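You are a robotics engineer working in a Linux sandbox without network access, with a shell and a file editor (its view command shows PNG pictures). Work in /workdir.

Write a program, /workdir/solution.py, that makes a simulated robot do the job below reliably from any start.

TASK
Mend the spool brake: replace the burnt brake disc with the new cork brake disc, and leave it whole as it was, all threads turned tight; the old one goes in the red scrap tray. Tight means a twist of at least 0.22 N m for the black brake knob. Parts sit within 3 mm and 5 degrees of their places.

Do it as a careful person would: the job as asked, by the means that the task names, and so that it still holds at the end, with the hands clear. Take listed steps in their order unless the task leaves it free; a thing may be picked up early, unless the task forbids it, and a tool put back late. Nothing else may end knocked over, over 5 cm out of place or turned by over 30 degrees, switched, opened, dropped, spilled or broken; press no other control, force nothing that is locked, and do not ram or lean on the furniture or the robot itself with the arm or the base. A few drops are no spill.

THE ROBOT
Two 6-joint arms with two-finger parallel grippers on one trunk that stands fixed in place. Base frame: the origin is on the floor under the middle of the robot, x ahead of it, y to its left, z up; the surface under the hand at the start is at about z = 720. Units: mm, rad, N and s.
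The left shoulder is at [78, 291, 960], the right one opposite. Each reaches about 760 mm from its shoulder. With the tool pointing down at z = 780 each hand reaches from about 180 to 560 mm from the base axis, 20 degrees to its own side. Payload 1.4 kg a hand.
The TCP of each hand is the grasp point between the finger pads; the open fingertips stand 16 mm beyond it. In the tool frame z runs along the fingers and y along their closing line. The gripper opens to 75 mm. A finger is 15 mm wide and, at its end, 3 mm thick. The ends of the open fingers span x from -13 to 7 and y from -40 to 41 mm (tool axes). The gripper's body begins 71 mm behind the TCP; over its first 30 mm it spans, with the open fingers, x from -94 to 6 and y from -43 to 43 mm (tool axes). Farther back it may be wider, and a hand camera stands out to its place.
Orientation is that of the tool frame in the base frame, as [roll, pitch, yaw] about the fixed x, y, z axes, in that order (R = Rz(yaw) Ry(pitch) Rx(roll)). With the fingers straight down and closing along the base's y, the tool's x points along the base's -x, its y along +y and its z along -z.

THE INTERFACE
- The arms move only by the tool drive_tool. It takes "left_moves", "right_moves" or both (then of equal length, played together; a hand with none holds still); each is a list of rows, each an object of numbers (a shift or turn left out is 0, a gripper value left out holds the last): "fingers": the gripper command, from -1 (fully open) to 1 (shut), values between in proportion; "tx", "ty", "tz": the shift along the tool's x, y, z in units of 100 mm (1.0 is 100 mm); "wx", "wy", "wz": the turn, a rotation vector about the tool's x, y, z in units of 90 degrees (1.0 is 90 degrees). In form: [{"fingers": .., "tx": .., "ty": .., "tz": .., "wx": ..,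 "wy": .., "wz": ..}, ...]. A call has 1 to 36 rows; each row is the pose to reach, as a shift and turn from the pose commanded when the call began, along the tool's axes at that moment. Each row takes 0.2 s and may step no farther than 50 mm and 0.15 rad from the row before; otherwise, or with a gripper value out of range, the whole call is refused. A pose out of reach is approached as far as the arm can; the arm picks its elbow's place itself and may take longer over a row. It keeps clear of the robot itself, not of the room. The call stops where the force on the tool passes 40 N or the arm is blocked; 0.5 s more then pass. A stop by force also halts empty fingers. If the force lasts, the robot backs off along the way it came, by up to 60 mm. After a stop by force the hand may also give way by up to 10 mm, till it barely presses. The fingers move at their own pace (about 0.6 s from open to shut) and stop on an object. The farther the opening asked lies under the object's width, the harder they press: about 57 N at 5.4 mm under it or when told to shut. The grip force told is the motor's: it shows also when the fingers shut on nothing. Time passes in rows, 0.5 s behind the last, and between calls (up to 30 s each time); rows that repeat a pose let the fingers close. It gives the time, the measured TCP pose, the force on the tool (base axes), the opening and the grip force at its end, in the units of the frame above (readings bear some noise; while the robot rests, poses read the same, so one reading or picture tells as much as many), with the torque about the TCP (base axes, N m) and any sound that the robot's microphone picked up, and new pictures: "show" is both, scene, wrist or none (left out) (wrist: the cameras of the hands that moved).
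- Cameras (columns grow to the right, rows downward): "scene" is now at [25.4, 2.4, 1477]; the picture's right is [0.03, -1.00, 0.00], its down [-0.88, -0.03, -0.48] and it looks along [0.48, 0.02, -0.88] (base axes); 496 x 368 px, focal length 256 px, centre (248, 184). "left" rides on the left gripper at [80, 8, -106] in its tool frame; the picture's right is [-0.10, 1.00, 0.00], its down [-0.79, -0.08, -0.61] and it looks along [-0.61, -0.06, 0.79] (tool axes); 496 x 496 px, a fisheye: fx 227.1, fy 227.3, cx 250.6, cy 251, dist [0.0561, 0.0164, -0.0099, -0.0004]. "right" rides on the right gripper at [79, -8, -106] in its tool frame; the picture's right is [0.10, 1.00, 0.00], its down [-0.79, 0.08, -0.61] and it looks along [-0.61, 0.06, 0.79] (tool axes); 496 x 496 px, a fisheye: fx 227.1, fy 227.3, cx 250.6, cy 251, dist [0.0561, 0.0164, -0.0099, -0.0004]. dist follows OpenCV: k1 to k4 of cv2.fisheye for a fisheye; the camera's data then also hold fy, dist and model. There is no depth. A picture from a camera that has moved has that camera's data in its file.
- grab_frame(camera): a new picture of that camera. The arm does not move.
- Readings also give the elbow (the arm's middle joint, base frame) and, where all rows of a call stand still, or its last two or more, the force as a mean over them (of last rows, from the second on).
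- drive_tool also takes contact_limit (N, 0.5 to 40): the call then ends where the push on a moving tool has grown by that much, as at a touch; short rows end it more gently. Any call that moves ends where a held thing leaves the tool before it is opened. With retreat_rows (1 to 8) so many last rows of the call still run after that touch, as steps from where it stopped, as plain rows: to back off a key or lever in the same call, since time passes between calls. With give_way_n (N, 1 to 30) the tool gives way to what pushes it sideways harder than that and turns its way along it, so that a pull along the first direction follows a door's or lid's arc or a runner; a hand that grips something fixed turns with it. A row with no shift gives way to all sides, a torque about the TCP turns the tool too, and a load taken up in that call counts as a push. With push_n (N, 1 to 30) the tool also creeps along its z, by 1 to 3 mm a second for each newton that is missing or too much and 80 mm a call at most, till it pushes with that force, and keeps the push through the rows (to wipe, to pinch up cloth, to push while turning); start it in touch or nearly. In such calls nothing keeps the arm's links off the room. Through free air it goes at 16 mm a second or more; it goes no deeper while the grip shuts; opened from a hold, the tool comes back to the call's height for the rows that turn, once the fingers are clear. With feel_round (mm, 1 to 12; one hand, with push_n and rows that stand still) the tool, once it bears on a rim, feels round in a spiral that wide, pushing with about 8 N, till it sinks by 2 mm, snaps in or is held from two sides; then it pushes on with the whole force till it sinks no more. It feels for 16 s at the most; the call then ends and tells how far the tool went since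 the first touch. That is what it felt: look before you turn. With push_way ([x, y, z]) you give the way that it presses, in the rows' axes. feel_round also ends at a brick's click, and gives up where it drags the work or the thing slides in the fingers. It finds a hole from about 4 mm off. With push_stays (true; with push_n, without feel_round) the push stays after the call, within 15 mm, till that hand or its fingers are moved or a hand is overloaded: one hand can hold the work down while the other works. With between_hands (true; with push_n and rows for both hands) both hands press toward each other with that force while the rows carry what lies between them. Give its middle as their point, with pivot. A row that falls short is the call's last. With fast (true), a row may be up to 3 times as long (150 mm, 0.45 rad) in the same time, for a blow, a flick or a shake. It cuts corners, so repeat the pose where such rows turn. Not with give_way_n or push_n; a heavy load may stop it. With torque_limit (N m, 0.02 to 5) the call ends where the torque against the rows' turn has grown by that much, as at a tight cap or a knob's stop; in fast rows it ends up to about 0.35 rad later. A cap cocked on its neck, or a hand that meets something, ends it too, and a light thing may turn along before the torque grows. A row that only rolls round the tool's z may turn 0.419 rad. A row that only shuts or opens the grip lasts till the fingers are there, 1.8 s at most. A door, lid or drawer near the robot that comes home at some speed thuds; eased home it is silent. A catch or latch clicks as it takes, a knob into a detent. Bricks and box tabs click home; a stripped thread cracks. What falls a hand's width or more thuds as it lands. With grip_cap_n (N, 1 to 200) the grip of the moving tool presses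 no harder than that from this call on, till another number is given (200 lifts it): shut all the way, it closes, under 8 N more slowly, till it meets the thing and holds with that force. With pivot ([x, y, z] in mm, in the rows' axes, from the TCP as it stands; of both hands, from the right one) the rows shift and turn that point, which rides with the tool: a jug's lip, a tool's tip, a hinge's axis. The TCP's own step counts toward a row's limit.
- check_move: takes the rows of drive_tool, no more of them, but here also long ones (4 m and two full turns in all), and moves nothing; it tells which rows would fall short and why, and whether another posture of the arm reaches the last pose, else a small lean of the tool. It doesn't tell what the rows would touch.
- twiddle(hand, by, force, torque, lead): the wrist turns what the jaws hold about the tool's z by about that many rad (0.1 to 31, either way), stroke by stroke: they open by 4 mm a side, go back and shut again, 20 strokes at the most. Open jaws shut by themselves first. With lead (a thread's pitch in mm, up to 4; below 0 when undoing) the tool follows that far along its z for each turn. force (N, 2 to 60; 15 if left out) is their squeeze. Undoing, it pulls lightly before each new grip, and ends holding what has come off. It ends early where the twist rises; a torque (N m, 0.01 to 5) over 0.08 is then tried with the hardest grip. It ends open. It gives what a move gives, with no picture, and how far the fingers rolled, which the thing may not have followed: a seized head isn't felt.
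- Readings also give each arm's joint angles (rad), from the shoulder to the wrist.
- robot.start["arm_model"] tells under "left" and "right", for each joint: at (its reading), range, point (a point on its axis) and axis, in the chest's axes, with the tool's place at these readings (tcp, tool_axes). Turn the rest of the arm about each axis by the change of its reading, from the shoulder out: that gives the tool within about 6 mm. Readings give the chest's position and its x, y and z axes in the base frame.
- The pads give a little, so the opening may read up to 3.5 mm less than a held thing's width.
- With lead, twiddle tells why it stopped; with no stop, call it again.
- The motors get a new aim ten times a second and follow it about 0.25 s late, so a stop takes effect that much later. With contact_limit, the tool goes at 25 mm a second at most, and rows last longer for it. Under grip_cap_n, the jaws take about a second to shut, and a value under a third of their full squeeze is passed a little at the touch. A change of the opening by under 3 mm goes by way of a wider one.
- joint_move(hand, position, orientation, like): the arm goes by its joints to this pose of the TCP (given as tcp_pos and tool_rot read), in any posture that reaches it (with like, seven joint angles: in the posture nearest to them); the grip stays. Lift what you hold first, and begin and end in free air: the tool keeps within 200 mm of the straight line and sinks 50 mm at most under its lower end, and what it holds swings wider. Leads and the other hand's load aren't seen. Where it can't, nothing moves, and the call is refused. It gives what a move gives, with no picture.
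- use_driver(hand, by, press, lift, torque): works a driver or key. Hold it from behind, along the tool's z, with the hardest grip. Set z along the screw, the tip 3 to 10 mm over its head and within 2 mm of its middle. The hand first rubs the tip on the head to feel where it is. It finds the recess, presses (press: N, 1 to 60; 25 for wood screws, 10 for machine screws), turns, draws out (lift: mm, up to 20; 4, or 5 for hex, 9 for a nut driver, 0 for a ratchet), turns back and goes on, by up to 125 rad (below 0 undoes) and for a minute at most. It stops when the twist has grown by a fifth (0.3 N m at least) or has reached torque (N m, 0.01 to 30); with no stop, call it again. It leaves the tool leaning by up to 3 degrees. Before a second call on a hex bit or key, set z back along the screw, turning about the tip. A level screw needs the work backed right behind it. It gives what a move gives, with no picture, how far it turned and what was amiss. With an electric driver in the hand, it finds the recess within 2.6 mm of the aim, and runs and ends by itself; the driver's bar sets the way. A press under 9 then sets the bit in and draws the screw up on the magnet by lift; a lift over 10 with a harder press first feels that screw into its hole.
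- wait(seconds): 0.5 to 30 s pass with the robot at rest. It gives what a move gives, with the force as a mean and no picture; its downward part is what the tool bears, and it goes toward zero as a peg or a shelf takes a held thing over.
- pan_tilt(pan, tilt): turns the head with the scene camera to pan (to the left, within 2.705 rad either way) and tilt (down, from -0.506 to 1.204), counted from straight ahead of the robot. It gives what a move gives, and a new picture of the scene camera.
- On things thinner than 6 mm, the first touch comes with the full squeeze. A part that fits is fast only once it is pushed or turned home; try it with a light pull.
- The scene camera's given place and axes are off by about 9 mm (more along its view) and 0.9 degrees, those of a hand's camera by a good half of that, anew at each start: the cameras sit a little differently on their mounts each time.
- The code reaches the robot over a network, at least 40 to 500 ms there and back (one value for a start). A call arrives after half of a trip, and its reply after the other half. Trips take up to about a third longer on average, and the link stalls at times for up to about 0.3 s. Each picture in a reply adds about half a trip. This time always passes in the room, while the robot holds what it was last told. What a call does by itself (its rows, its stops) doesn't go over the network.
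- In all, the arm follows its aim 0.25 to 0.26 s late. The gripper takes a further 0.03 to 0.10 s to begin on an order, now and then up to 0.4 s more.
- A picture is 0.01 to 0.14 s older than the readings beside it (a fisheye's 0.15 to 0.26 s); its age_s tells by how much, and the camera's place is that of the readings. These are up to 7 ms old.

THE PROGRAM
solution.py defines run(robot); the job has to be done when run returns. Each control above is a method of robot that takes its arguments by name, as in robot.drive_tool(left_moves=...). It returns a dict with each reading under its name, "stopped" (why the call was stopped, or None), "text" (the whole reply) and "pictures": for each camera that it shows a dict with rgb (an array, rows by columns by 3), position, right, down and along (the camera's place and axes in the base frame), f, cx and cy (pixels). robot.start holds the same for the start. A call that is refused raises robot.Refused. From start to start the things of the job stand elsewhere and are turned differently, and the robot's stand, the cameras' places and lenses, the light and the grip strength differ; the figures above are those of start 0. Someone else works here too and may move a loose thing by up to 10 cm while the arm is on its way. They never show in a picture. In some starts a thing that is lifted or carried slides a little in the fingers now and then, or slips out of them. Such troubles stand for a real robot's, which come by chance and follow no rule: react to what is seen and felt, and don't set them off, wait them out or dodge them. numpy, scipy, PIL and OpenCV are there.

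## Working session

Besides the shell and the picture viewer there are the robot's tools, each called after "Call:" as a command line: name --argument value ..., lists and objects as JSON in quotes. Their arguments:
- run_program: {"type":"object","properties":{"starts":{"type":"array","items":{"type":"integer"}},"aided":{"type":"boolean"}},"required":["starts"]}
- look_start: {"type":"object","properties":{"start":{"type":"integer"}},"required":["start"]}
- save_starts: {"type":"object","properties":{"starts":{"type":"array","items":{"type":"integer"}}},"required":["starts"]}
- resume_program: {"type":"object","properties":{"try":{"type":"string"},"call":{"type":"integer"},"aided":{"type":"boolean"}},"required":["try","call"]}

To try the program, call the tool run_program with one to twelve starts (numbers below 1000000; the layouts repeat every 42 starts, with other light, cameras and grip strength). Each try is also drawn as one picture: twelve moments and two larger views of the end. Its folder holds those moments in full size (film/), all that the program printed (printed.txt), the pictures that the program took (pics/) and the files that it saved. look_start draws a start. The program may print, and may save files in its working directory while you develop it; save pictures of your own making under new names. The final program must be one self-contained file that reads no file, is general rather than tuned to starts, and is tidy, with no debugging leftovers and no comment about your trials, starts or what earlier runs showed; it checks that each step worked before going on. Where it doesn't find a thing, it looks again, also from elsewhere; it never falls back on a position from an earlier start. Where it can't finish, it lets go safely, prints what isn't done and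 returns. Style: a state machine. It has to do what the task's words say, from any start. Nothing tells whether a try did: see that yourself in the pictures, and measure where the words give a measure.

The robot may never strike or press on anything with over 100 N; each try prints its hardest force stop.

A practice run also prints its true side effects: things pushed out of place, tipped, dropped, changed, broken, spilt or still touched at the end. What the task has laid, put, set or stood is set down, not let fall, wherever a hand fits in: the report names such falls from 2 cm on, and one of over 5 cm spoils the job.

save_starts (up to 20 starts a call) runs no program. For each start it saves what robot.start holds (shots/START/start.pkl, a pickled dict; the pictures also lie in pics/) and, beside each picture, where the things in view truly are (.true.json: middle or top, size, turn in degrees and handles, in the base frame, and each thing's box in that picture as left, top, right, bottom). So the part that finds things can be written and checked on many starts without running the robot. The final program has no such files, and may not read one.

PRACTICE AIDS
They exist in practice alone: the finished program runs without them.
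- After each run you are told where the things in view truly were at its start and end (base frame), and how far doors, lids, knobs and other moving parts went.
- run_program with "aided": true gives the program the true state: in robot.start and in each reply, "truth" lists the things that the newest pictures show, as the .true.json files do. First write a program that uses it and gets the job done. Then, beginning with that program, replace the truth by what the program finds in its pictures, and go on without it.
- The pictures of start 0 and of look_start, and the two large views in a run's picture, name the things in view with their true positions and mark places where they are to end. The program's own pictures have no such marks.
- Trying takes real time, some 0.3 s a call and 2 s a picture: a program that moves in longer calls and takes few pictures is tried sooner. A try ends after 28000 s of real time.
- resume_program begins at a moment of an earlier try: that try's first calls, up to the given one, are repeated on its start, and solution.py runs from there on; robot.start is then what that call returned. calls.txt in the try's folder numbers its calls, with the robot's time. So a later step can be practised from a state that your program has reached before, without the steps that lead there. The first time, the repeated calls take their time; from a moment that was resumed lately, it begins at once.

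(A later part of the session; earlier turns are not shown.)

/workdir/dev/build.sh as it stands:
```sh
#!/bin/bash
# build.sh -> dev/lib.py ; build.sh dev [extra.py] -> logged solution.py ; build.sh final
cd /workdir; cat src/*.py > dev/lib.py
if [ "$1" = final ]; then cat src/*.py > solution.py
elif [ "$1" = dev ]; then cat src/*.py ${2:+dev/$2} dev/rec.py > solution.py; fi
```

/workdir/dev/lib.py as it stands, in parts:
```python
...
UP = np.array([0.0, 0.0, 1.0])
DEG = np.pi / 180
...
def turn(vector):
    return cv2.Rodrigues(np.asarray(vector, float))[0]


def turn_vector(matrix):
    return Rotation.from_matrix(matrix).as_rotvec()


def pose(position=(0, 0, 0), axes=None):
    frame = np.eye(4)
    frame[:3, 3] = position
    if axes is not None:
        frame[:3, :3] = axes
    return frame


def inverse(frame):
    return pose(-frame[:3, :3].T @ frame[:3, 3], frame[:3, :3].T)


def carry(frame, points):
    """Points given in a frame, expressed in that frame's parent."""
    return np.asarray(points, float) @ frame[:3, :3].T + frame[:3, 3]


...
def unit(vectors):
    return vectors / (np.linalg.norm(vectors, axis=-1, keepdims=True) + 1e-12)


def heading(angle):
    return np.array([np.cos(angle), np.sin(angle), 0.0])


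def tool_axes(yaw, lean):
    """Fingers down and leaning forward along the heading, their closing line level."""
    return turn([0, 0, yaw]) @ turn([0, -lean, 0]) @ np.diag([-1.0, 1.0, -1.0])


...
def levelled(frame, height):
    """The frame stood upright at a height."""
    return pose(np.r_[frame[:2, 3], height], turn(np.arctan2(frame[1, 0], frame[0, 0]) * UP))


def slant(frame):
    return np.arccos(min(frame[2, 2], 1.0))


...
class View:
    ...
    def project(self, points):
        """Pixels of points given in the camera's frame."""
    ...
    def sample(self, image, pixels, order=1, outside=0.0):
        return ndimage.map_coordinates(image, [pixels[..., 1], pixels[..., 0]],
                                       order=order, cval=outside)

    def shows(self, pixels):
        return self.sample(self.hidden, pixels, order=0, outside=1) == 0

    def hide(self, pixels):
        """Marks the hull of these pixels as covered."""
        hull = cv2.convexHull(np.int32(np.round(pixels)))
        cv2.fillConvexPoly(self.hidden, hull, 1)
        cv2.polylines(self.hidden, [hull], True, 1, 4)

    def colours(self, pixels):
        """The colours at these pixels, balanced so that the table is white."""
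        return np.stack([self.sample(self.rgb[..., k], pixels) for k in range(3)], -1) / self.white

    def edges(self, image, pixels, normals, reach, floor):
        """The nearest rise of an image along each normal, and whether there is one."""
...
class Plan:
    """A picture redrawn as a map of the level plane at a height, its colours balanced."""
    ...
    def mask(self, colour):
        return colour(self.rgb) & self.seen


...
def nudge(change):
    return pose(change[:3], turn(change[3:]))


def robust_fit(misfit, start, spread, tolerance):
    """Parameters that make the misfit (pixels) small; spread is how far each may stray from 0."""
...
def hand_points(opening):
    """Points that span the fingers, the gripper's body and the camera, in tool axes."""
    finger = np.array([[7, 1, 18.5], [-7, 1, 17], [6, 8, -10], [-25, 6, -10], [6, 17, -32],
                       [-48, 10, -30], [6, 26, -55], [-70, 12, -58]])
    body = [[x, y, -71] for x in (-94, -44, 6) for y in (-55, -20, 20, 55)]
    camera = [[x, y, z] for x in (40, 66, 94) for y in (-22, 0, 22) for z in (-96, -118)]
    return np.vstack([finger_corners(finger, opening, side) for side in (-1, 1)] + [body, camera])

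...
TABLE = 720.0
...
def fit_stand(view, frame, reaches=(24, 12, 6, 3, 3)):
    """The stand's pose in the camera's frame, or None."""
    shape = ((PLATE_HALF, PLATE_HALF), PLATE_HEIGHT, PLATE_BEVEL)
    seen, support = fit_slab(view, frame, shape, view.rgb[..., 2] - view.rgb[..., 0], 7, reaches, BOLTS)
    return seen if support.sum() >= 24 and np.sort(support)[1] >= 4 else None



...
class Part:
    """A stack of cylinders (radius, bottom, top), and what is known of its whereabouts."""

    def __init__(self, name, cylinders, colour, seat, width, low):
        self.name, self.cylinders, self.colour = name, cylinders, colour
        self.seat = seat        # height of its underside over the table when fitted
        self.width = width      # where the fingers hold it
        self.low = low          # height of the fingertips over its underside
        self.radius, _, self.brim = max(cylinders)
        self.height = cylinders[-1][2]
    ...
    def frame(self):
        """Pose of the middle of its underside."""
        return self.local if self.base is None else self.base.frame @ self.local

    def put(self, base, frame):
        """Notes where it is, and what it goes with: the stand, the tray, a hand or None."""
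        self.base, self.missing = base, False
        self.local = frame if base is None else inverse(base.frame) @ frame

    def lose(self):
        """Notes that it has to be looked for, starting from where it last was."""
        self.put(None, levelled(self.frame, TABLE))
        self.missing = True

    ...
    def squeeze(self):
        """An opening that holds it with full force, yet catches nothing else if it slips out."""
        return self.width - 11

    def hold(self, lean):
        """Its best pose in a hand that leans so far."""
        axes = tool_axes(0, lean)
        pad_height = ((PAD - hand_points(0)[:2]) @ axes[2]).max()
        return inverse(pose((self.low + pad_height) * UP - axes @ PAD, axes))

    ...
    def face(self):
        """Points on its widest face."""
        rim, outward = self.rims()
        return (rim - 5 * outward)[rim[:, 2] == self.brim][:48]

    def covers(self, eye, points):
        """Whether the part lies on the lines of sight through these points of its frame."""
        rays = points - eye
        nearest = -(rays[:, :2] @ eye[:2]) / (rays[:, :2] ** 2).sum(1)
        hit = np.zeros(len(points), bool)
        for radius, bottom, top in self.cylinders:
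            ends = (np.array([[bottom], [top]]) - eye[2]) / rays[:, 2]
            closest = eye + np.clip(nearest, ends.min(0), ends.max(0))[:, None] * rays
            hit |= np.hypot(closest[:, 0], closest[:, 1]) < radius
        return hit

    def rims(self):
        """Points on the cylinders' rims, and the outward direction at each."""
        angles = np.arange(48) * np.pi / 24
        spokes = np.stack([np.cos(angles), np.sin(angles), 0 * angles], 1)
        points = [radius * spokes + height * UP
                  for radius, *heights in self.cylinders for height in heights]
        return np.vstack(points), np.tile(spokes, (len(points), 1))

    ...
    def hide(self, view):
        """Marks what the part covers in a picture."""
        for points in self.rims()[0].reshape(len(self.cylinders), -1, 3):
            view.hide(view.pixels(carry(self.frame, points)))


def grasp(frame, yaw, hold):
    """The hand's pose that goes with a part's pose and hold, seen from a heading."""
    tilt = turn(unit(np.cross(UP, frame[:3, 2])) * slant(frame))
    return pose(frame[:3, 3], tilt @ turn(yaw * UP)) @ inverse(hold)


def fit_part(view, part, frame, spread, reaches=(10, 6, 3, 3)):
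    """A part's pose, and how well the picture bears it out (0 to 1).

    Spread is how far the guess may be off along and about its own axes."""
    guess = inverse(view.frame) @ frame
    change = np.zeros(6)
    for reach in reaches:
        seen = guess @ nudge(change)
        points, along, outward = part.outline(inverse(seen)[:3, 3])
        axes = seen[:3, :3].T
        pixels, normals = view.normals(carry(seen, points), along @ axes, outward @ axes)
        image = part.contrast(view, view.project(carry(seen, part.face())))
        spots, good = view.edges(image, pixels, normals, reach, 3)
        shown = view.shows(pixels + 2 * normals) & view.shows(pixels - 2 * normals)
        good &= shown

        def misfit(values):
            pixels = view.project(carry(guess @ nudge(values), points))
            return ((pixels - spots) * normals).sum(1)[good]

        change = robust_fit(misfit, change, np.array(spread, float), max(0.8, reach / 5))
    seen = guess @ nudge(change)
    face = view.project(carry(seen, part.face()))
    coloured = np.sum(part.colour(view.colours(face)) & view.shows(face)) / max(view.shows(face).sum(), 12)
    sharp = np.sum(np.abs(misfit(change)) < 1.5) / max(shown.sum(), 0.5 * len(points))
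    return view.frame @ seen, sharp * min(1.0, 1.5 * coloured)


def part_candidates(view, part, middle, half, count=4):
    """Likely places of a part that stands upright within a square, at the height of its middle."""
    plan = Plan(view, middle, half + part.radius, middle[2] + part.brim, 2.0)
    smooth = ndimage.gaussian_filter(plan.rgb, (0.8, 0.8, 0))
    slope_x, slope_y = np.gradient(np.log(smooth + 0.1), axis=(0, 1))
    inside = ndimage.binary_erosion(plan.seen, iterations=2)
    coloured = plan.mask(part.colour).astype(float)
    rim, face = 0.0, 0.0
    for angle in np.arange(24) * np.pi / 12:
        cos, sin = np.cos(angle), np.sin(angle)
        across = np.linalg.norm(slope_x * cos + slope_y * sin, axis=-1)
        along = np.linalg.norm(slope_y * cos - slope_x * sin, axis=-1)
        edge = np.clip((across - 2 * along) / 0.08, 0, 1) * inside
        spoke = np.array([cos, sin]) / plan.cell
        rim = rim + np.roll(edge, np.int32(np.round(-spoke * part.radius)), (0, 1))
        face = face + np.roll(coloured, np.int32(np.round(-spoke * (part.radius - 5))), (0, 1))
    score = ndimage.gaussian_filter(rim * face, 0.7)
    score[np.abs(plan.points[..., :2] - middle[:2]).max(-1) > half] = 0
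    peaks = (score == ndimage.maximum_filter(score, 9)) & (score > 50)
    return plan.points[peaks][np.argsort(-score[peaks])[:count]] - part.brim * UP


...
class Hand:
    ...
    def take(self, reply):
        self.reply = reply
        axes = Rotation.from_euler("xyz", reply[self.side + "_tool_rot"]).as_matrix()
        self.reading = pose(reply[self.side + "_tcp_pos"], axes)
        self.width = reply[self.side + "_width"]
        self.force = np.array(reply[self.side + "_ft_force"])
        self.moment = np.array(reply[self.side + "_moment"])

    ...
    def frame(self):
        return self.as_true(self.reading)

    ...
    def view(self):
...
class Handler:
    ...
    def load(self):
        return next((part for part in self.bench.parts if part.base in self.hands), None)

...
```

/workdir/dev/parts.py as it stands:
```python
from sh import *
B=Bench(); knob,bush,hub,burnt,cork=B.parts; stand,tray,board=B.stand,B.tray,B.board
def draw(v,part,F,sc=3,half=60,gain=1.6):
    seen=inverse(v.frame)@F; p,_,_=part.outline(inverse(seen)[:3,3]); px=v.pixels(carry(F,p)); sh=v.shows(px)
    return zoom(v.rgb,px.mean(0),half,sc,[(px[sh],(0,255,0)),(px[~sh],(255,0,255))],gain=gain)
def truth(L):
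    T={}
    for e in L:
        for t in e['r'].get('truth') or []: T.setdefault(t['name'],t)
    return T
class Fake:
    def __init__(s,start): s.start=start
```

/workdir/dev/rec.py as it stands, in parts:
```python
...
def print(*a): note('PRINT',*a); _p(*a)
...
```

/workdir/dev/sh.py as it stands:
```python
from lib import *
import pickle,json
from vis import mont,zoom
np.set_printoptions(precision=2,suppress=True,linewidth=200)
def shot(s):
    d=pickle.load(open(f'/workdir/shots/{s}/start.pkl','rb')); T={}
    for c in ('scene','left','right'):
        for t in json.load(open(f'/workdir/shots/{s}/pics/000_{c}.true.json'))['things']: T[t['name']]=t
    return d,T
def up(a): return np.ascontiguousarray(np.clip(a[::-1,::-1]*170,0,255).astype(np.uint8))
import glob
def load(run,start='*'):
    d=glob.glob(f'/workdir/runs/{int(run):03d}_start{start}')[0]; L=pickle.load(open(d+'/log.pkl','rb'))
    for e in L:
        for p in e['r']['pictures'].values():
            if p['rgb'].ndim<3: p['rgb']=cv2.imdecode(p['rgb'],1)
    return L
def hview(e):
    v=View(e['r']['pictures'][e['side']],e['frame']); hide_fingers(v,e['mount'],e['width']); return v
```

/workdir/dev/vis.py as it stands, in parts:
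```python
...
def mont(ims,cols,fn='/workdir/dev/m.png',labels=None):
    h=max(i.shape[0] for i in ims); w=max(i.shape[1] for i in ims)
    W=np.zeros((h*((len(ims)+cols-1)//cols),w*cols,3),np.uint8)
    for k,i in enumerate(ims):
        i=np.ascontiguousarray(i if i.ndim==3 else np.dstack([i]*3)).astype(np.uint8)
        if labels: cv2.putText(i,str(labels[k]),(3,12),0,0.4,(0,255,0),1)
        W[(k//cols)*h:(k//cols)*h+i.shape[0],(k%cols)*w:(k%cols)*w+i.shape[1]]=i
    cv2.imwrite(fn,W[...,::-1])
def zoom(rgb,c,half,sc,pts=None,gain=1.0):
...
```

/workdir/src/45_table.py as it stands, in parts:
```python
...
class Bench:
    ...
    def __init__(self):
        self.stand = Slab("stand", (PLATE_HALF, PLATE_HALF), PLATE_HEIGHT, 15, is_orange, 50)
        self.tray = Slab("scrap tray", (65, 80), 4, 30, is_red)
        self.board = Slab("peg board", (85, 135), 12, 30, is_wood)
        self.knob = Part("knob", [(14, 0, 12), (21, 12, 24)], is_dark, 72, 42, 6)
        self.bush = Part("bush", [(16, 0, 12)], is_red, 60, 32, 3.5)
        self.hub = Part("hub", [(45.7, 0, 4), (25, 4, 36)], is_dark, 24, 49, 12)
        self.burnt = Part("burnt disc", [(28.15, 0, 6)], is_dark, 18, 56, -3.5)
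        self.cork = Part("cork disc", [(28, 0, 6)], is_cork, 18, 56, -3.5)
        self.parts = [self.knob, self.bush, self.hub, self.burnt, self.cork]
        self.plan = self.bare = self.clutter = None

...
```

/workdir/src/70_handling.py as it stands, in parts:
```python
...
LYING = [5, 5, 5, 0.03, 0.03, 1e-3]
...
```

View /workdir/dev/m.png

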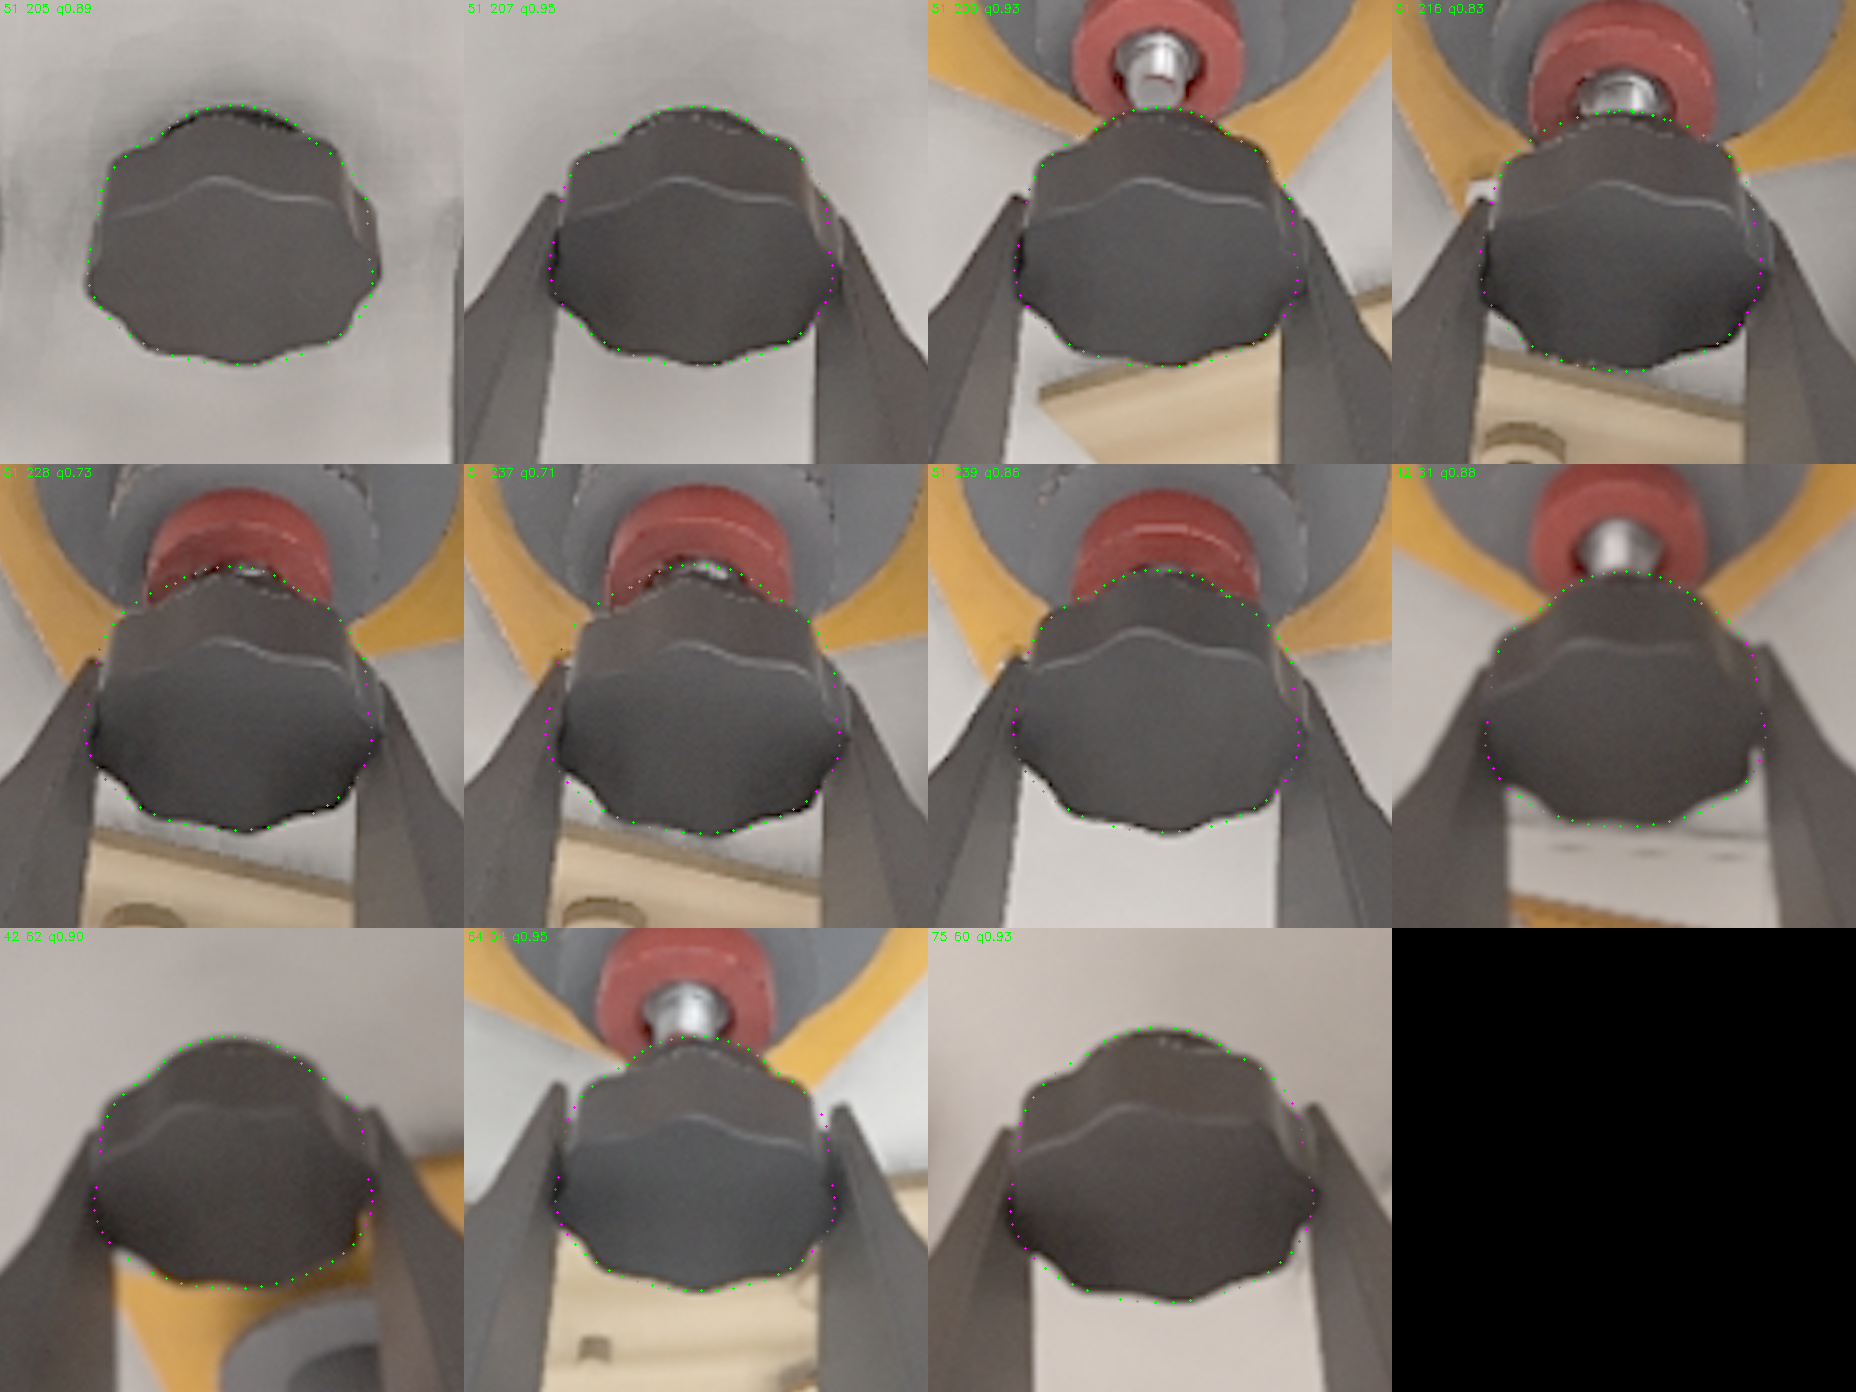

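```bash
cd /workdir/dev; cat > b6.py <<'E'
from parts import *
np.set_printoptions(precision=1,suppress=True,linewidth=200,sign=' ',floatmode='fixed')
def rd(r,side): return pose(r[side+'_tcp_pos'],Rotation.from_euler('xyz',r[side+'_tool_rot']).as_matrix())
def show(L,side,idx):
    cmd=rd(L[0]['r'],side); prev=None
    for i,e in enumerate(L):
        rows=e['kw'].get(side+'_moves')
        if not rows: continue
        w=rows[-1]; cmd=cmd@pose(100*np.array([w['tx'],w['ty'],w['tz']]),turn(np.array([w['wx'],w['wy'],w['wz']])*np.pi/2))
        R=rd(e['r'],side)
        if e['r']['stopped']: cmd=R
        if i in idx and 'side' in e:
            v=hview(e)
            for n,p in e['parts'].items():
                P=[q for q in B.parts if q.name==n][0]
                if np.linalg.norm(p[:3,3]-(v.frame@inverse(e['mount']))[:3,3])<40: P.put(None,p); P.hide(v)
            seen=fit_stand(v,e['stand']); T=e['stand']@inverse(seen)@inverse(e['mount'])
            cur=[cmd,R,T]
            if prev is not None and i-1 in idx:
                print(i,*[('%s %s %s'%(n,a[:3,3]-b[:3,3],turn_vector(a[:3,:3]@b[:3,:3].T)/DEG)) for n,a,b in zip(('cmd','read','true'),cur,prev)])
            prev=cur
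L=load(14,51)
show(L,'left',range(106,112)); show(L,'left',range(146,151)); show(L,'right',range(171,176)); show(L,'right',list(range(213,219))+list(range(223,229))+list(range(233,239)))
E
python b6.py
```

```text
107 cmd [  1.1  -1.3 -16.9] [ 3.3  1.9 -0.8] read [  0.9  -1.4 -17.8] [ 3.2  1.9 -1.0] true [  3.4  -2.0 -17.0] [ 2.4  2.8 -1.0]
108 cmd [-2.2  0.4 -0.7] [ 0.5 -0.9  0.3] read [-2.0  1.9 -3.0] [ 0.6 -0.3  0.1] true [-2.8  1.7 -3.0] [ 1.0 -0.9  0.2]
109 cmd [ 0.6 -1.4  2.1] [-0.4  0.2  0.1] read [ 0.5 -2.6  3.7] [-0.3 -0.1  0.1] true [ 1.6 -2.1  3.5] [-0.6  0.3 -0.0]
110 cmd [-1.0  0.7 -1.4] [ 0.1 -0.2  0.2] read [-0.4 -0.5 -0.3] [-0.0 -0.1  0.5] true [-2.3 -1.4 -0.5] [ 0.4 -0.9  0.4]
111 cmd [ 1.3  2.4 -0.5] [-0.1  0.8 -0.3] read [-1.0  4.6 -5.5] [ 0.4  0.7 -0.5] true [-2.0  4.3 -5.5] [ 0.5  0.8 -0.5]
147 cmd [ 2.7  1.1 -8.7] [ 0.0  0.4  0.7] read [ 3.0  0.2 -1.7] [-0.4  0.1  0.7] true [ 3.3  0.2 -1.2] [-0.4  0.1  0.8]
148 cmd [-0.6  1.1 -7.0] [ 1.2  0.6 -0.1] read [ -1.8   3.1 -11.1] [ 1.6  0.9  0.2] true [ -2.2   2.4 -11.0] [ 1.5  0.7  0.2]
149 cmd [ 1.6 -1.1  4.1] [-0.6 -0.1 -0.3] read [ 1.9 -1.2  2.2] [-0.3 -0.1 -0.1] true [ 1.7 -1.1  2.1] [-0.3 -0.2 -0.1]
150 cmd [-0.1 -0.2  1.7] [-0.5  0.0 -0.2] read [ 0.6 -0.5  0.9] [-0.4  0.3 -0.4] true [ 0.0 -0.1  0.4] [-0.3  0.4 -0.4]
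172 cmd [ 4.7  3.2 -9.9] [-1.1 -0.2  0.2] read [ 2.8  3.2 -8.4] [-0.7 -0.1  0.2] true [ 2.8  2.8 -8.2] [ 0.1 -0.4  0.4]
173 cmd [ 1.8  0.6 -1.6] [-1.4  0.2 -0.1] read [ 3.3  1.7 -1.3] [-0.9  0.1  0.1] true [ 4.0  2.8 -1.3] [-1.3  0.2  0.0]
174 cmd [-2.1 -2.1 -0.3] [-0.4  0.1 -0.1] read [-1.1 -0.7 -0.4] [-0.6 -0.1 -0.1] true [-1.5 -2.3 -0.3] [ 0.2 -0.4  0.1]
175 cmd [ -0.7   0.1 -18.1] [-0.6  0.4 -0.2] read [ -1.7  -1.0 -17.7] [-0.6  0.6 -0.2] true [ -1.0   1.1 -17.6] [-1.6  0.8 -0.3]
214 cmd [-3.2  3.6 -1.9] [ 0.6 -0.6 -0.6] read [-0.2  4.8 -1.6] [ 1.0 -0.6 -1.0] true [ 0.6  3.3 -2.4] [ 1.1 -0.9 -1.3]
215 cmd [-4.0  0.3  1.2] [-3.3  0.1  0.7] read [-6.3 -0.8  0.8] [-3.0 -0.1  0.7] true [-6.2 -0.4  1.8] [-2.9 -0.4  0.9]
216 cmd [ 1.8  2.1 -2.5] [ 2.5  0.6 -0.0] read [ 2.0  4.6 -0.9] [ 2.0  0.3  0.3] true [ 0.8  5.7 -1.7] [ 1.8  0.6  0.5]
217 cmd [ 1.5 -4.8  1.2] [-3.8 -0.1 -0.7] read [ 0.8 -6.6 -0.1] [-3.4  0.3 -0.7] true [ 1.6 -7.0  1.1] [-3.3  0.1 -0.8]
218 cmd [ -0.0   0.0 -12.0] [ 0.0  0.0  0.0] read [ 1.4  2.3 -5.2] [ 0.3 -0.1 -0.1] true [ 1.2  2.1 -4.7] [ 0.3 -0.3 -0.1]
224 cmd [-5.0  2.5 -4.3] [-1.1 -0.0  1.2] read [-4.7  2.0 -5.2] [-0.9  0.0  1.0] true [-3.6  0.3 -5.2] [-0.6  0.0  0.4]
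225 cmd [-1.1  2.0 -0.9] [ 4.2  0.2  0.9] read [-2.5  1.4 -2.8] [ 3.5  0.4  0.9] true [-4.0  2.1 -4.3] [ 3.4  0.5  0.9]
226 cmd [ 2.2  0.7  4.1] [-2.7 -0.4 -0.3] read [ 2.9  0.3  4.9] [-1.8 -0.5 -0.2] true [ 4.5 -0.5  5.9] [-1.7 -0.4 -0.4]
227 cmd [-1.8  0.4 -1.9] [ 0.9  0.0  0.2] read [-0.5  0.7 -1.8] [ 0.4 -0.1 -0.0] true [-1.0  0.4 -2.2] [ 0.5 -0.3 -0.0]
228 cmd [ -0.0   0.0 -12.0] [ 0.0  0.0  0.0] read [-1.0  1.3 -4.5] [ 0.3  0.1  0.0] true [-0.4  1.7 -4.2] [ 0.1  0.3 -0.0]
234 cmd [-2.3  3.4 -0.6] [-0.8 -0.3  1.3] read [-2.6  1.5 -1.5] [-0.6 -0.3  0.6] true [-1.2  0.1 -1.4] [-0.5 -0.4  0.4]
235 cmd [-1.4  3.4  1.0] [-0.4  0.1  0.9] read [-2.0  3.8  0.6] [-0.3  0.2  0.8] true [-1.9  3.9  0.7] [-0.3  0.1  0.8]
236 cmd [ 0.5 -1.2  1.5] [-2.3 -0.1  0.0] read [ 0.8 -1.1  1.8] [-2.3 -0.4  0.1] true [ 1.1 -0.6  2.3] [-2.4 -0.2  0.2]
237 cmd [-0.4 -0.4 -1.5] [ 1.8  0.2 -0.0] read [-0.1 -0.3 -2.7] [ 1.0  0.2 -0.1] true [-1.7  0.1 -3.2] [ 1.0 -0.0  0.1]
238 cmd [ -0.0   0.0 -12.0] [ 0.0  0.0  0.0] read [ 0.8  0.2 -2.7] [ 0.2 -0.4  0.0] true [ 1.7  0.0 -1.7] [ 0.2 -0.3 -0.1]
```

```bash
cd /workdir && cat > src/40_parts.py <<'E'


# ---------------------------------------------------------------- the round parts

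PAD = np.array([1.5, 0.0, 13.0])
BORE = 9.0
LOBES = 8
SPOKES = np.array([heading(angle) for angle in np.arange(64) * np.pi / 32])


class Part:
    """A stack of cylinders (radius, bottom, top), and what is known of its whereabouts."""

    def __init__(self, name, cylinders, colour, seat, width, low, crease=None, wave=0.0):
        self.name, self.cylinders, self.colour = name, cylinders, colour
        self.seat = seat        # height of its underside over the table when fitted
        self.width = width      # where the fingers hold it
        self.low = low          # height of the fingertips over its underside
        self.crease = crease    # height at which its bright top gives way to its darker wall
        self.wave = wave        # how far the lobes of its top cylinder stand out
        self.radius, _, self.brim = max(cylinders)
        self.height = cylinders[-1][2]
        self.base, self.local = None, None
        self.missing = True

    @property
    def frame(self):
        """Pose of the middle of its underside."""
        return self.local if self.base is None else self.base.frame @ self.local

    def put(self, base, frame):
        """Notes where it is, and what it goes with: the stand, the tray, a hand or None."""
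        self.base, self.missing = base, False
        self.local = frame if base is None else inverse(base.frame) @ frame

    def lose(self):
        """Notes that it has to be looked for, starting from where it last was."""
        self.put(None, levelled(self.frame, TABLE))
        self.missing = True

    @property
    def squeeze(self):
        """An opening that holds it with full force, yet catches nothing else if it slips out."""
        return self.width - 11

    def hold(self, lean):
        """Its best pose in a hand that leans so far."""
        axes = tool_axes(0, lean)
        pad_height = ((PAD - hand_points(0)[:2]) @ axes[2]).max()
        return inverse(pose((self.low + pad_height) * UP - axes @ PAD, axes))

    def wall(self, cylinder, points):
        """The cylinder's radius in the direction of these points."""
        wave = self.wave if cylinder is self.cylinders[-1] else 0.0
        return cylinder[0] + wave * np.cos(LOBES * np.arctan2(points[..., 1], points[..., 0]))

    def covers(self, eye, points):
        """Whether the part lies on the lines of sight through these points of its frame."""
        rays = (points - eye) / (points - eye)[:, 2:]
        hit = np.zeros(len(points), bool)
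        for cylinder in self.cylinders:
            passing = eye + (np.linspace(*cylinder[1:], 13)[:, None, None] - eye[2]) * rays
            hit |= (np.linalg.norm(passing[..., :2], axis=-1) < self.wall(cylinder, passing)).any(0)
        return hit

    def rims(self):
        """Points on the cylinders' rims, and the outward direction at each."""
        rings = np.array([self.wall(cylinder, SPOKES)[:, None] * SPOKES + height * UP
                          for cylinder in self.cylinders for height in cylinder[1:]])
        along = np.roll(rings, -1, 1) - np.roll(rings, 1, 1)
        return rings.reshape(-1, 3), unit(np.cross(along, UP)).reshape(-1, 3)

    def face(self):
        """Points on its widest face."""
        return (self.radius - 5) * SPOKES + self.brim * UP

    def outline(self, eye):
        """The edge points that show from a point of the part's frame.

        With them come their outward directions, and which of them lie on the crease."""
        points, outward = self.rims()
        shown = ~self.covers(eye, points + 0.3 * outward)
        crease = np.zeros(len(points), bool)
        if self.crease is not None:
            sight = unit(eye - points)
            crease = ~shown & (points[:, 2] == self.height) & ((outward * sight).sum(1) > 0.25)
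            points[crease, 2] = self.crease
        shown |= crease
        return points[shown], outward[shown], crease[shown]

    def contrast(self, view, face):
        """An image that rises outward across the part's silhouette, given pixels on its face."""
        if self.colour is is_dark:
            return ndimage.grey_opening(view.bright, 5)
        tints = [np.log((view.rgb[..., k] + 8) / (view.rgb[..., 0] + 8)) for k in (1, 2)]
        if self.colour is is_red:
            return 120 * np.exp(tints[0])
        return 200 * np.hypot(*[tint - np.median(view.sample(tint, face)) for tint in tints])

    def hide(self, view):
        """Marks what the part covers in a picture."""
        for points in self.rims()[0].reshape(len(self.cylinders), -1, 3):
            view.hide(view.pixels(carry(self.frame, points)))


def grasp(frame, yaw, hold):
    """The hand's pose that goes with a part's pose and hold, seen from a heading."""
    tilt = turn(unit(np.cross(UP, frame[:3, 2])) * slant(frame))
    return pose(frame[:3, 3], tilt @ turn(yaw * UP)) @ inverse(hold)


def fit_outline(view, part, guess, spread, reaches):
    """The change to a guessed pose (camera frame) that fits best, and the share of edges that fit."""
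    image = part.contrast(view, view.project(carry(guess, part.face())))
    shade = -100 * np.log(view.bright + 8)
    change = np.zeros(6)
    for reach in reaches:
        seen = guess @ nudge(change)
        points, outward, crease = part.outline(inverse(seen)[:3, 3])
        axes = seen[:3, :3].T
        pixels, normals = view.normals(carry(seen, points), np.cross(UP, outward) @ axes, outward @ axes)
        spots, good = view.edges(image, pixels, normals, reach, 3)
        spots[crease], good[crease] = view.edges(shade, pixels[crease], normals[crease], reach, 3)
        shown = view.shows(pixels + 2 * normals) & view.shows(pixels - 2 * normals)
        good &= shown

        def misfit(values):
            pixels = view.project(carry(guess @ nudge(values), points))
            return ((pixels - spots) * normals).sum(1)[good]

        change = robust_fit(misfit, change, spread, max(0.8, reach / 5))
    fitting = np.sum(1 / (1 + (misfit(change) / 1.3) ** 4))
    return change, fitting / max(shown.sum(), 0.5 * len(points))


def fit_part(view, part, frame, spread, reaches=(10, 6, 3, 3)):
    """A part's pose, and how well the picture bears it out (0 to 1).

    Spread is how far the guess may be off along and about its own axes."""
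    best, fitting = None, -1.0
    for phase in np.arange(3 if part.wave else 1) * 2 * np.pi / (3 * LOBES):
        guess = inverse(view.frame) @ frame
        change, share = fit_outline(view, part, guess, phase, np.array(spread), reaches)
        if share > fitting:
            best, fitting = guess @ nudge(change), share
    face = view.project(carry(best, part.face()))
    coloured = np.sum(part.colour(view.colours(face)) & view.shows(face)) / max(view.shows(face).sum(), 16)
    return view.frame @ best, fitting * min(1.0, 1.5 * coloured)


def part_candidates(view, part, middle, half, count=4):
    """Likely places of a part that stands upright within a square, at the height of its middle."""
    plan = Plan(view, middle, half + part.radius, middle[2] + part.brim, 2.0)
    smooth = ndimage.gaussian_filter(plan.rgb, (0.8, 0.8, 0))
    slope_x, slope_y = np.gradient(np.log(smooth + 0.1), axis=(0, 1))
    inside = ndimage.binary_erosion(plan.seen, iterations=2)
    coloured = plan.mask(part.colour).astype(float)
    rim, face = 0.0, 0.0
    for angle in np.arange(24) * np.pi / 12:
        cos, sin = np.cos(angle), np.sin(angle)
        across = np.linalg.norm(slope_x * cos + slope_y * sin, axis=-1)
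        along = np.linalg.norm(slope_y * cos - slope_x * sin, axis=-1)
        edge = np.clip((across - 2 * along) / 0.08, 0, 1) * inside
        spoke = np.array([cos, sin]) / plan.cell
        rim = rim + np.roll(edge, np.int32(np.round(-spoke * part.radius)), (0, 1))
        face = face + np.roll(coloured, np.int32(np.round(-spoke * (part.radius - 5))), (0, 1))
    score = ndimage.gaussian_filter(rim * face, 0.7)
    score[np.abs(plan.points[..., :2] - middle[:2]).max(-1) > half] = 0
    peaks = (score == ndimage.maximum_filter(score, 9)) & (score > 50)
    return plan.points[peaks][np.argsort(-score[peaks])[:count]] - part.brim * UP
E
python - <<'E'
p='/workdir/src/40_parts.py'; s=open(p).read()
a=s.index('def fit_outline('); b=s.index('def part_candidates(')
s=s[:a]+'''def placed(frame, change):
    """A part's pose after a shift and a tilt, and then a spin about its axis."""
    return frame @ nudge(np.r_[change[:5], 0]) @ pose(axes=turn(change[5] * UP))


def fit_outline(view, part, guess, spin, spread, reaches):
    """The change to a guessed pose (camera frame) that fits best, and the share of edges that fit."""
    image = part.contrast(view, view.project(carry(guess, part.face())))
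    shade = -100 * np.log(view.bright + 8)
    change = np.r_[np.zeros(5), spin]
    for reach in reaches:
        seen = placed(guess, change)
        points, outward, crease = part.outline(inverse(seen)[:3, 3])
        axes = seen[:3, :3].T
        pixels, normals = view.normals(carry(seen, points), np.cross(UP, outward) @ axes, outward @ axes)
        spots, good = view.edges(image, pixels, normals, reach, 3)
        spots[crease], good[crease] = view.edges(shade, pixels[crease], normals[crease], reach, 3)
        shown = view.shows(pixels + 2 * normals) & view.shows(pixels - 2 * normals)
        good &= shown

        def misfit(values):
            pixels = view.project(carry(placed(guess, values), points))
            return ((pixels - spots) * normals).sum(1)[good]

        change = robust_fit(misfit, change, np.r_[spread, 1 if part.wave else 1e-3], max(0.8, reach / 5))
    fitting = np.sum(1 / (1 + (misfit(change) / 1.3) ** 4))
    return change, fitting / max(shown.sum(), 0.5 * len(points))


def fit_part(view, part, frame, spread, reaches=(10, 6, 3, 3)):
    """A part's pose, and how well the picture bears it out (0 to 1).

    Spread is how far the guess may be off along the part's three axes and about the two level ones."""
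    guess = inverse(view.frame) @ frame
    spins = np.array([0, -1, 1] if part.wave else [0]) * 2 * np.pi / (3 * LOBES)
    change, fitting = max((fit_outline(view, part, guess, spin, spread, reaches) for spin in spins),
                          key=lambda fit: fit[1])
    frame = placed(frame, np.r_[change[:5], 0])
    face = view.pixels(carry(frame, part.face()))
    coloured = np.sum(part.colour(view.colours(face)) & view.shows(face)) / max(view.shows(face).sum(), 16)
    return frame, fitting * min(1.0, 1.5 * coloured)


'''+s[b:]
open(p,'w').write(s)
p='/workdir/src/70_handling.py'; s=open(p).read()
s=s.replace(', 1e-3]',']'); open(p,'w').write(s)
p='/workdir/src/45_table.py'; s=open(p).read()
s=s.replace('is_dark, 72, 42, 6)','is_dark, 72, 42, 6, 23.3, 0.9)').replace('is_cork, 18, 56, -3.5)','is_cork, 18, 56, -3.5, 5.8)'); open(p,'w').write(s)
p='/workdir/dev/parts.py'; s=open(p).read()
a=s.index('def draw('); b=s.index('def truth(')
s=s[:a]+'''def draw(v,part,F,sc=3,half=60,gain=1.6):
    if part.wave:
        g=inverse(v.frame)@F
        c,_=max((fit_outline(v,part,g,s,[1e-3]*3+[1e-5]*2,(4,3,3)) for s in (0,.26,-.26)),key=lambda x:x[1]); F=placed(F,c)
    seen=inverse(v.frame)@F; p,_,cr=part.outline(inverse(seen)[:3,3]); px=v.pixels(carry(F,p)); sh=v.shows(px)
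    return zoom(v.rgb,px.mean(0),half,sc,[(px[sh&~cr],(0,255,0)),(px[sh&cr],(0,160,255)),(px[~sh],(255,0,255))],gain=gain)
'''+s[b:]
open(p,'w').write(s)
E
dev/build.sh; cd dev; cat > b7.py <<'E'
from parts import *
# joint shape fit of the knob on clean views
V=[]
for run in (13,14):
  for s in (42,64,75,51):
    L=load(run,s)
    for i,e in enumerate(L):
        if 'side' not in e or 'knob' not in e['parts']: continue
        G=e['parts']['knob']; v=hview(e)
        if np.linalg.norm(G[:3,3]-v.frame[:3,3])>200 or np.linalg.norm(G[:2,3]-e['stand'][:2,3])<80: continue
        px=v.pixels(carry(G,[0,0,12]))
        if np.linalg.norm(px-[250,225])>90: continue
        V.append((f'{run} {s} {i}',v,G,e['width']))
print(len(V))
def setshape(x):
    knob.cylinders=[(x[0],x[1],12),(x[2],x[3],24)]; knob.wave=x[4]; knob.crease=x[5]
x=np.array([14,0,21,12,0.9,23.3])
poses=[]
for n,v,G,w in V:
    g=inverse(v.frame)@G
    c,q=max((fit_outline(v,knob,g,s,LYING if w>70 else [4,.7,4,.005,.04],(8,6,3,3)) for s in (0,.26,-.26)),key=lambda x:x[1]); poses.append(placed(g,c))
for it in range(4):
    setshape(x); data=[]
    for (n,v,G,w),P in zip(V,poses):
        pts,out,cr=knob.outline(inverse(P)[:3,3]); ax=P[:3,:3].T
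        px,nr=v.normals(carry(P,pts),np.cross(UP,out)@ax,out@ax)
        sp,good=v.edges(knob.contrast(v,None),px,nr,3,3); sp[cr],good[cr]=v.edges(-100*np.log(v.bright+8),px[cr],nr[cr],3,3)
        good&=v.shows(px+2*nr)&v.shows(px-2*nr)
        ang=np.arctan2(pts[:,1],pts[:,0]); head=np.hypot(pts[:,0],pts[:,1])>17
        kind=np.where(cr,3,np.where(head,np.where(pts[:,2]>20,2,1),0))
        data.append([a[good] for a in (ang,kind,sp,nr)])
    def res(z):
        x=z[:6]; R=[]
        for k,((n,v,G,w),P,(ang,kind,sp,nr)) in enumerate(zip(V,poses,data)):
            c=z[7+6*k:13+6*k]
            r=np.where(kind==0,x[0],x[2]+x[4]*np.cos(8*ang)+z[6]*np.cos(16*ang)); h=np.array([x[1],x[3],24,x[5]])[kind]
            Q=placed(P,c); R.append(((v.project(carry(Q,np.c_[r*np.cos(ang),r*np.sin(ang),h]))-sp)*nr).sum(1))
            W=v.frame@Q
            if w>70: R.append(W[:2,2]/0.025*0.4)
            R.append([(W[2,3]-G[2,3])/2*0.4])
        R.append([(x[2]+x[4]+z[6]-22)*20])
        return np.concatenate(R)
    sol=least_squares(res,np.r_[x,0,np.zeros(6*len(V))],loss='soft_l1',f_scale=0.5); x=sol.x[:6]
    poses=[placed(P,sol.x[7+6*k:13+6*k]) for k,P in enumerate(poses)]
    print(sol.x[:7],np.median(np.abs(sol.fun)))
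setshape(x)
print([(n,round(slant(v.frame@P)/DEG,1),round((v.frame@P)[2,3]-G[2,3],1)) for (n,v,G,w),P in zip(V,poses) if w>70])
mont([draw(v,knob,v.frame@P,sc=3,half=52,gain=2) for (n,v,G,w),P in list(zip(V,poses))[::2]][:18],6)
E
python b7.py
```

```text
23
[14.36  1.22 20.98 12.5   1.01 24.29  0.01] 0.09296563599999551
[14.34  1.21 20.97 12.46  1.02 24.24  0.01] 0.08577108069526128
[14.33  1.19 20.97 12.45  1.02 24.23  0.01] 0.08485764207583496
[14.32  1.19 20.97 12.47  1.02 24.25  0.01] 0.08482102659763682
[('13 42 64', np.float64(1.7), np.float64(0.6)), ('13 64 66', np.float64(2.1), np.float64(1.1)), ('13 75 65', np.float64(1.7), np.float64(1.0)), ('13 51 64', np.float64(2.7), np.float64(0.9)), ('14 42 65', np.float64(1.7), np.float64(-0.1)), ('14 64 68', np.float64(2.8), np.float64(1.1)), ('14 75 63', np.float64(1.4), np.float64(1.6)), ('14 51 68', np.float64(2.7), np.float64(1.4)), ('14 51 200', np.float64(2.7), np.float64(0.0)), ('14 51 201', np.float64(3.0), np.float64(-0.9)), ('14 51 202', np.float64(3.0), np.float64(0.2)), ('14 51 203', np.float64(3.1), np.float64(1.8)), ('14 51 204', np.float64(3.0), np.float64(0.6)), ('14 51 205', np.float64(2.9), np.float64(0.5))]
```

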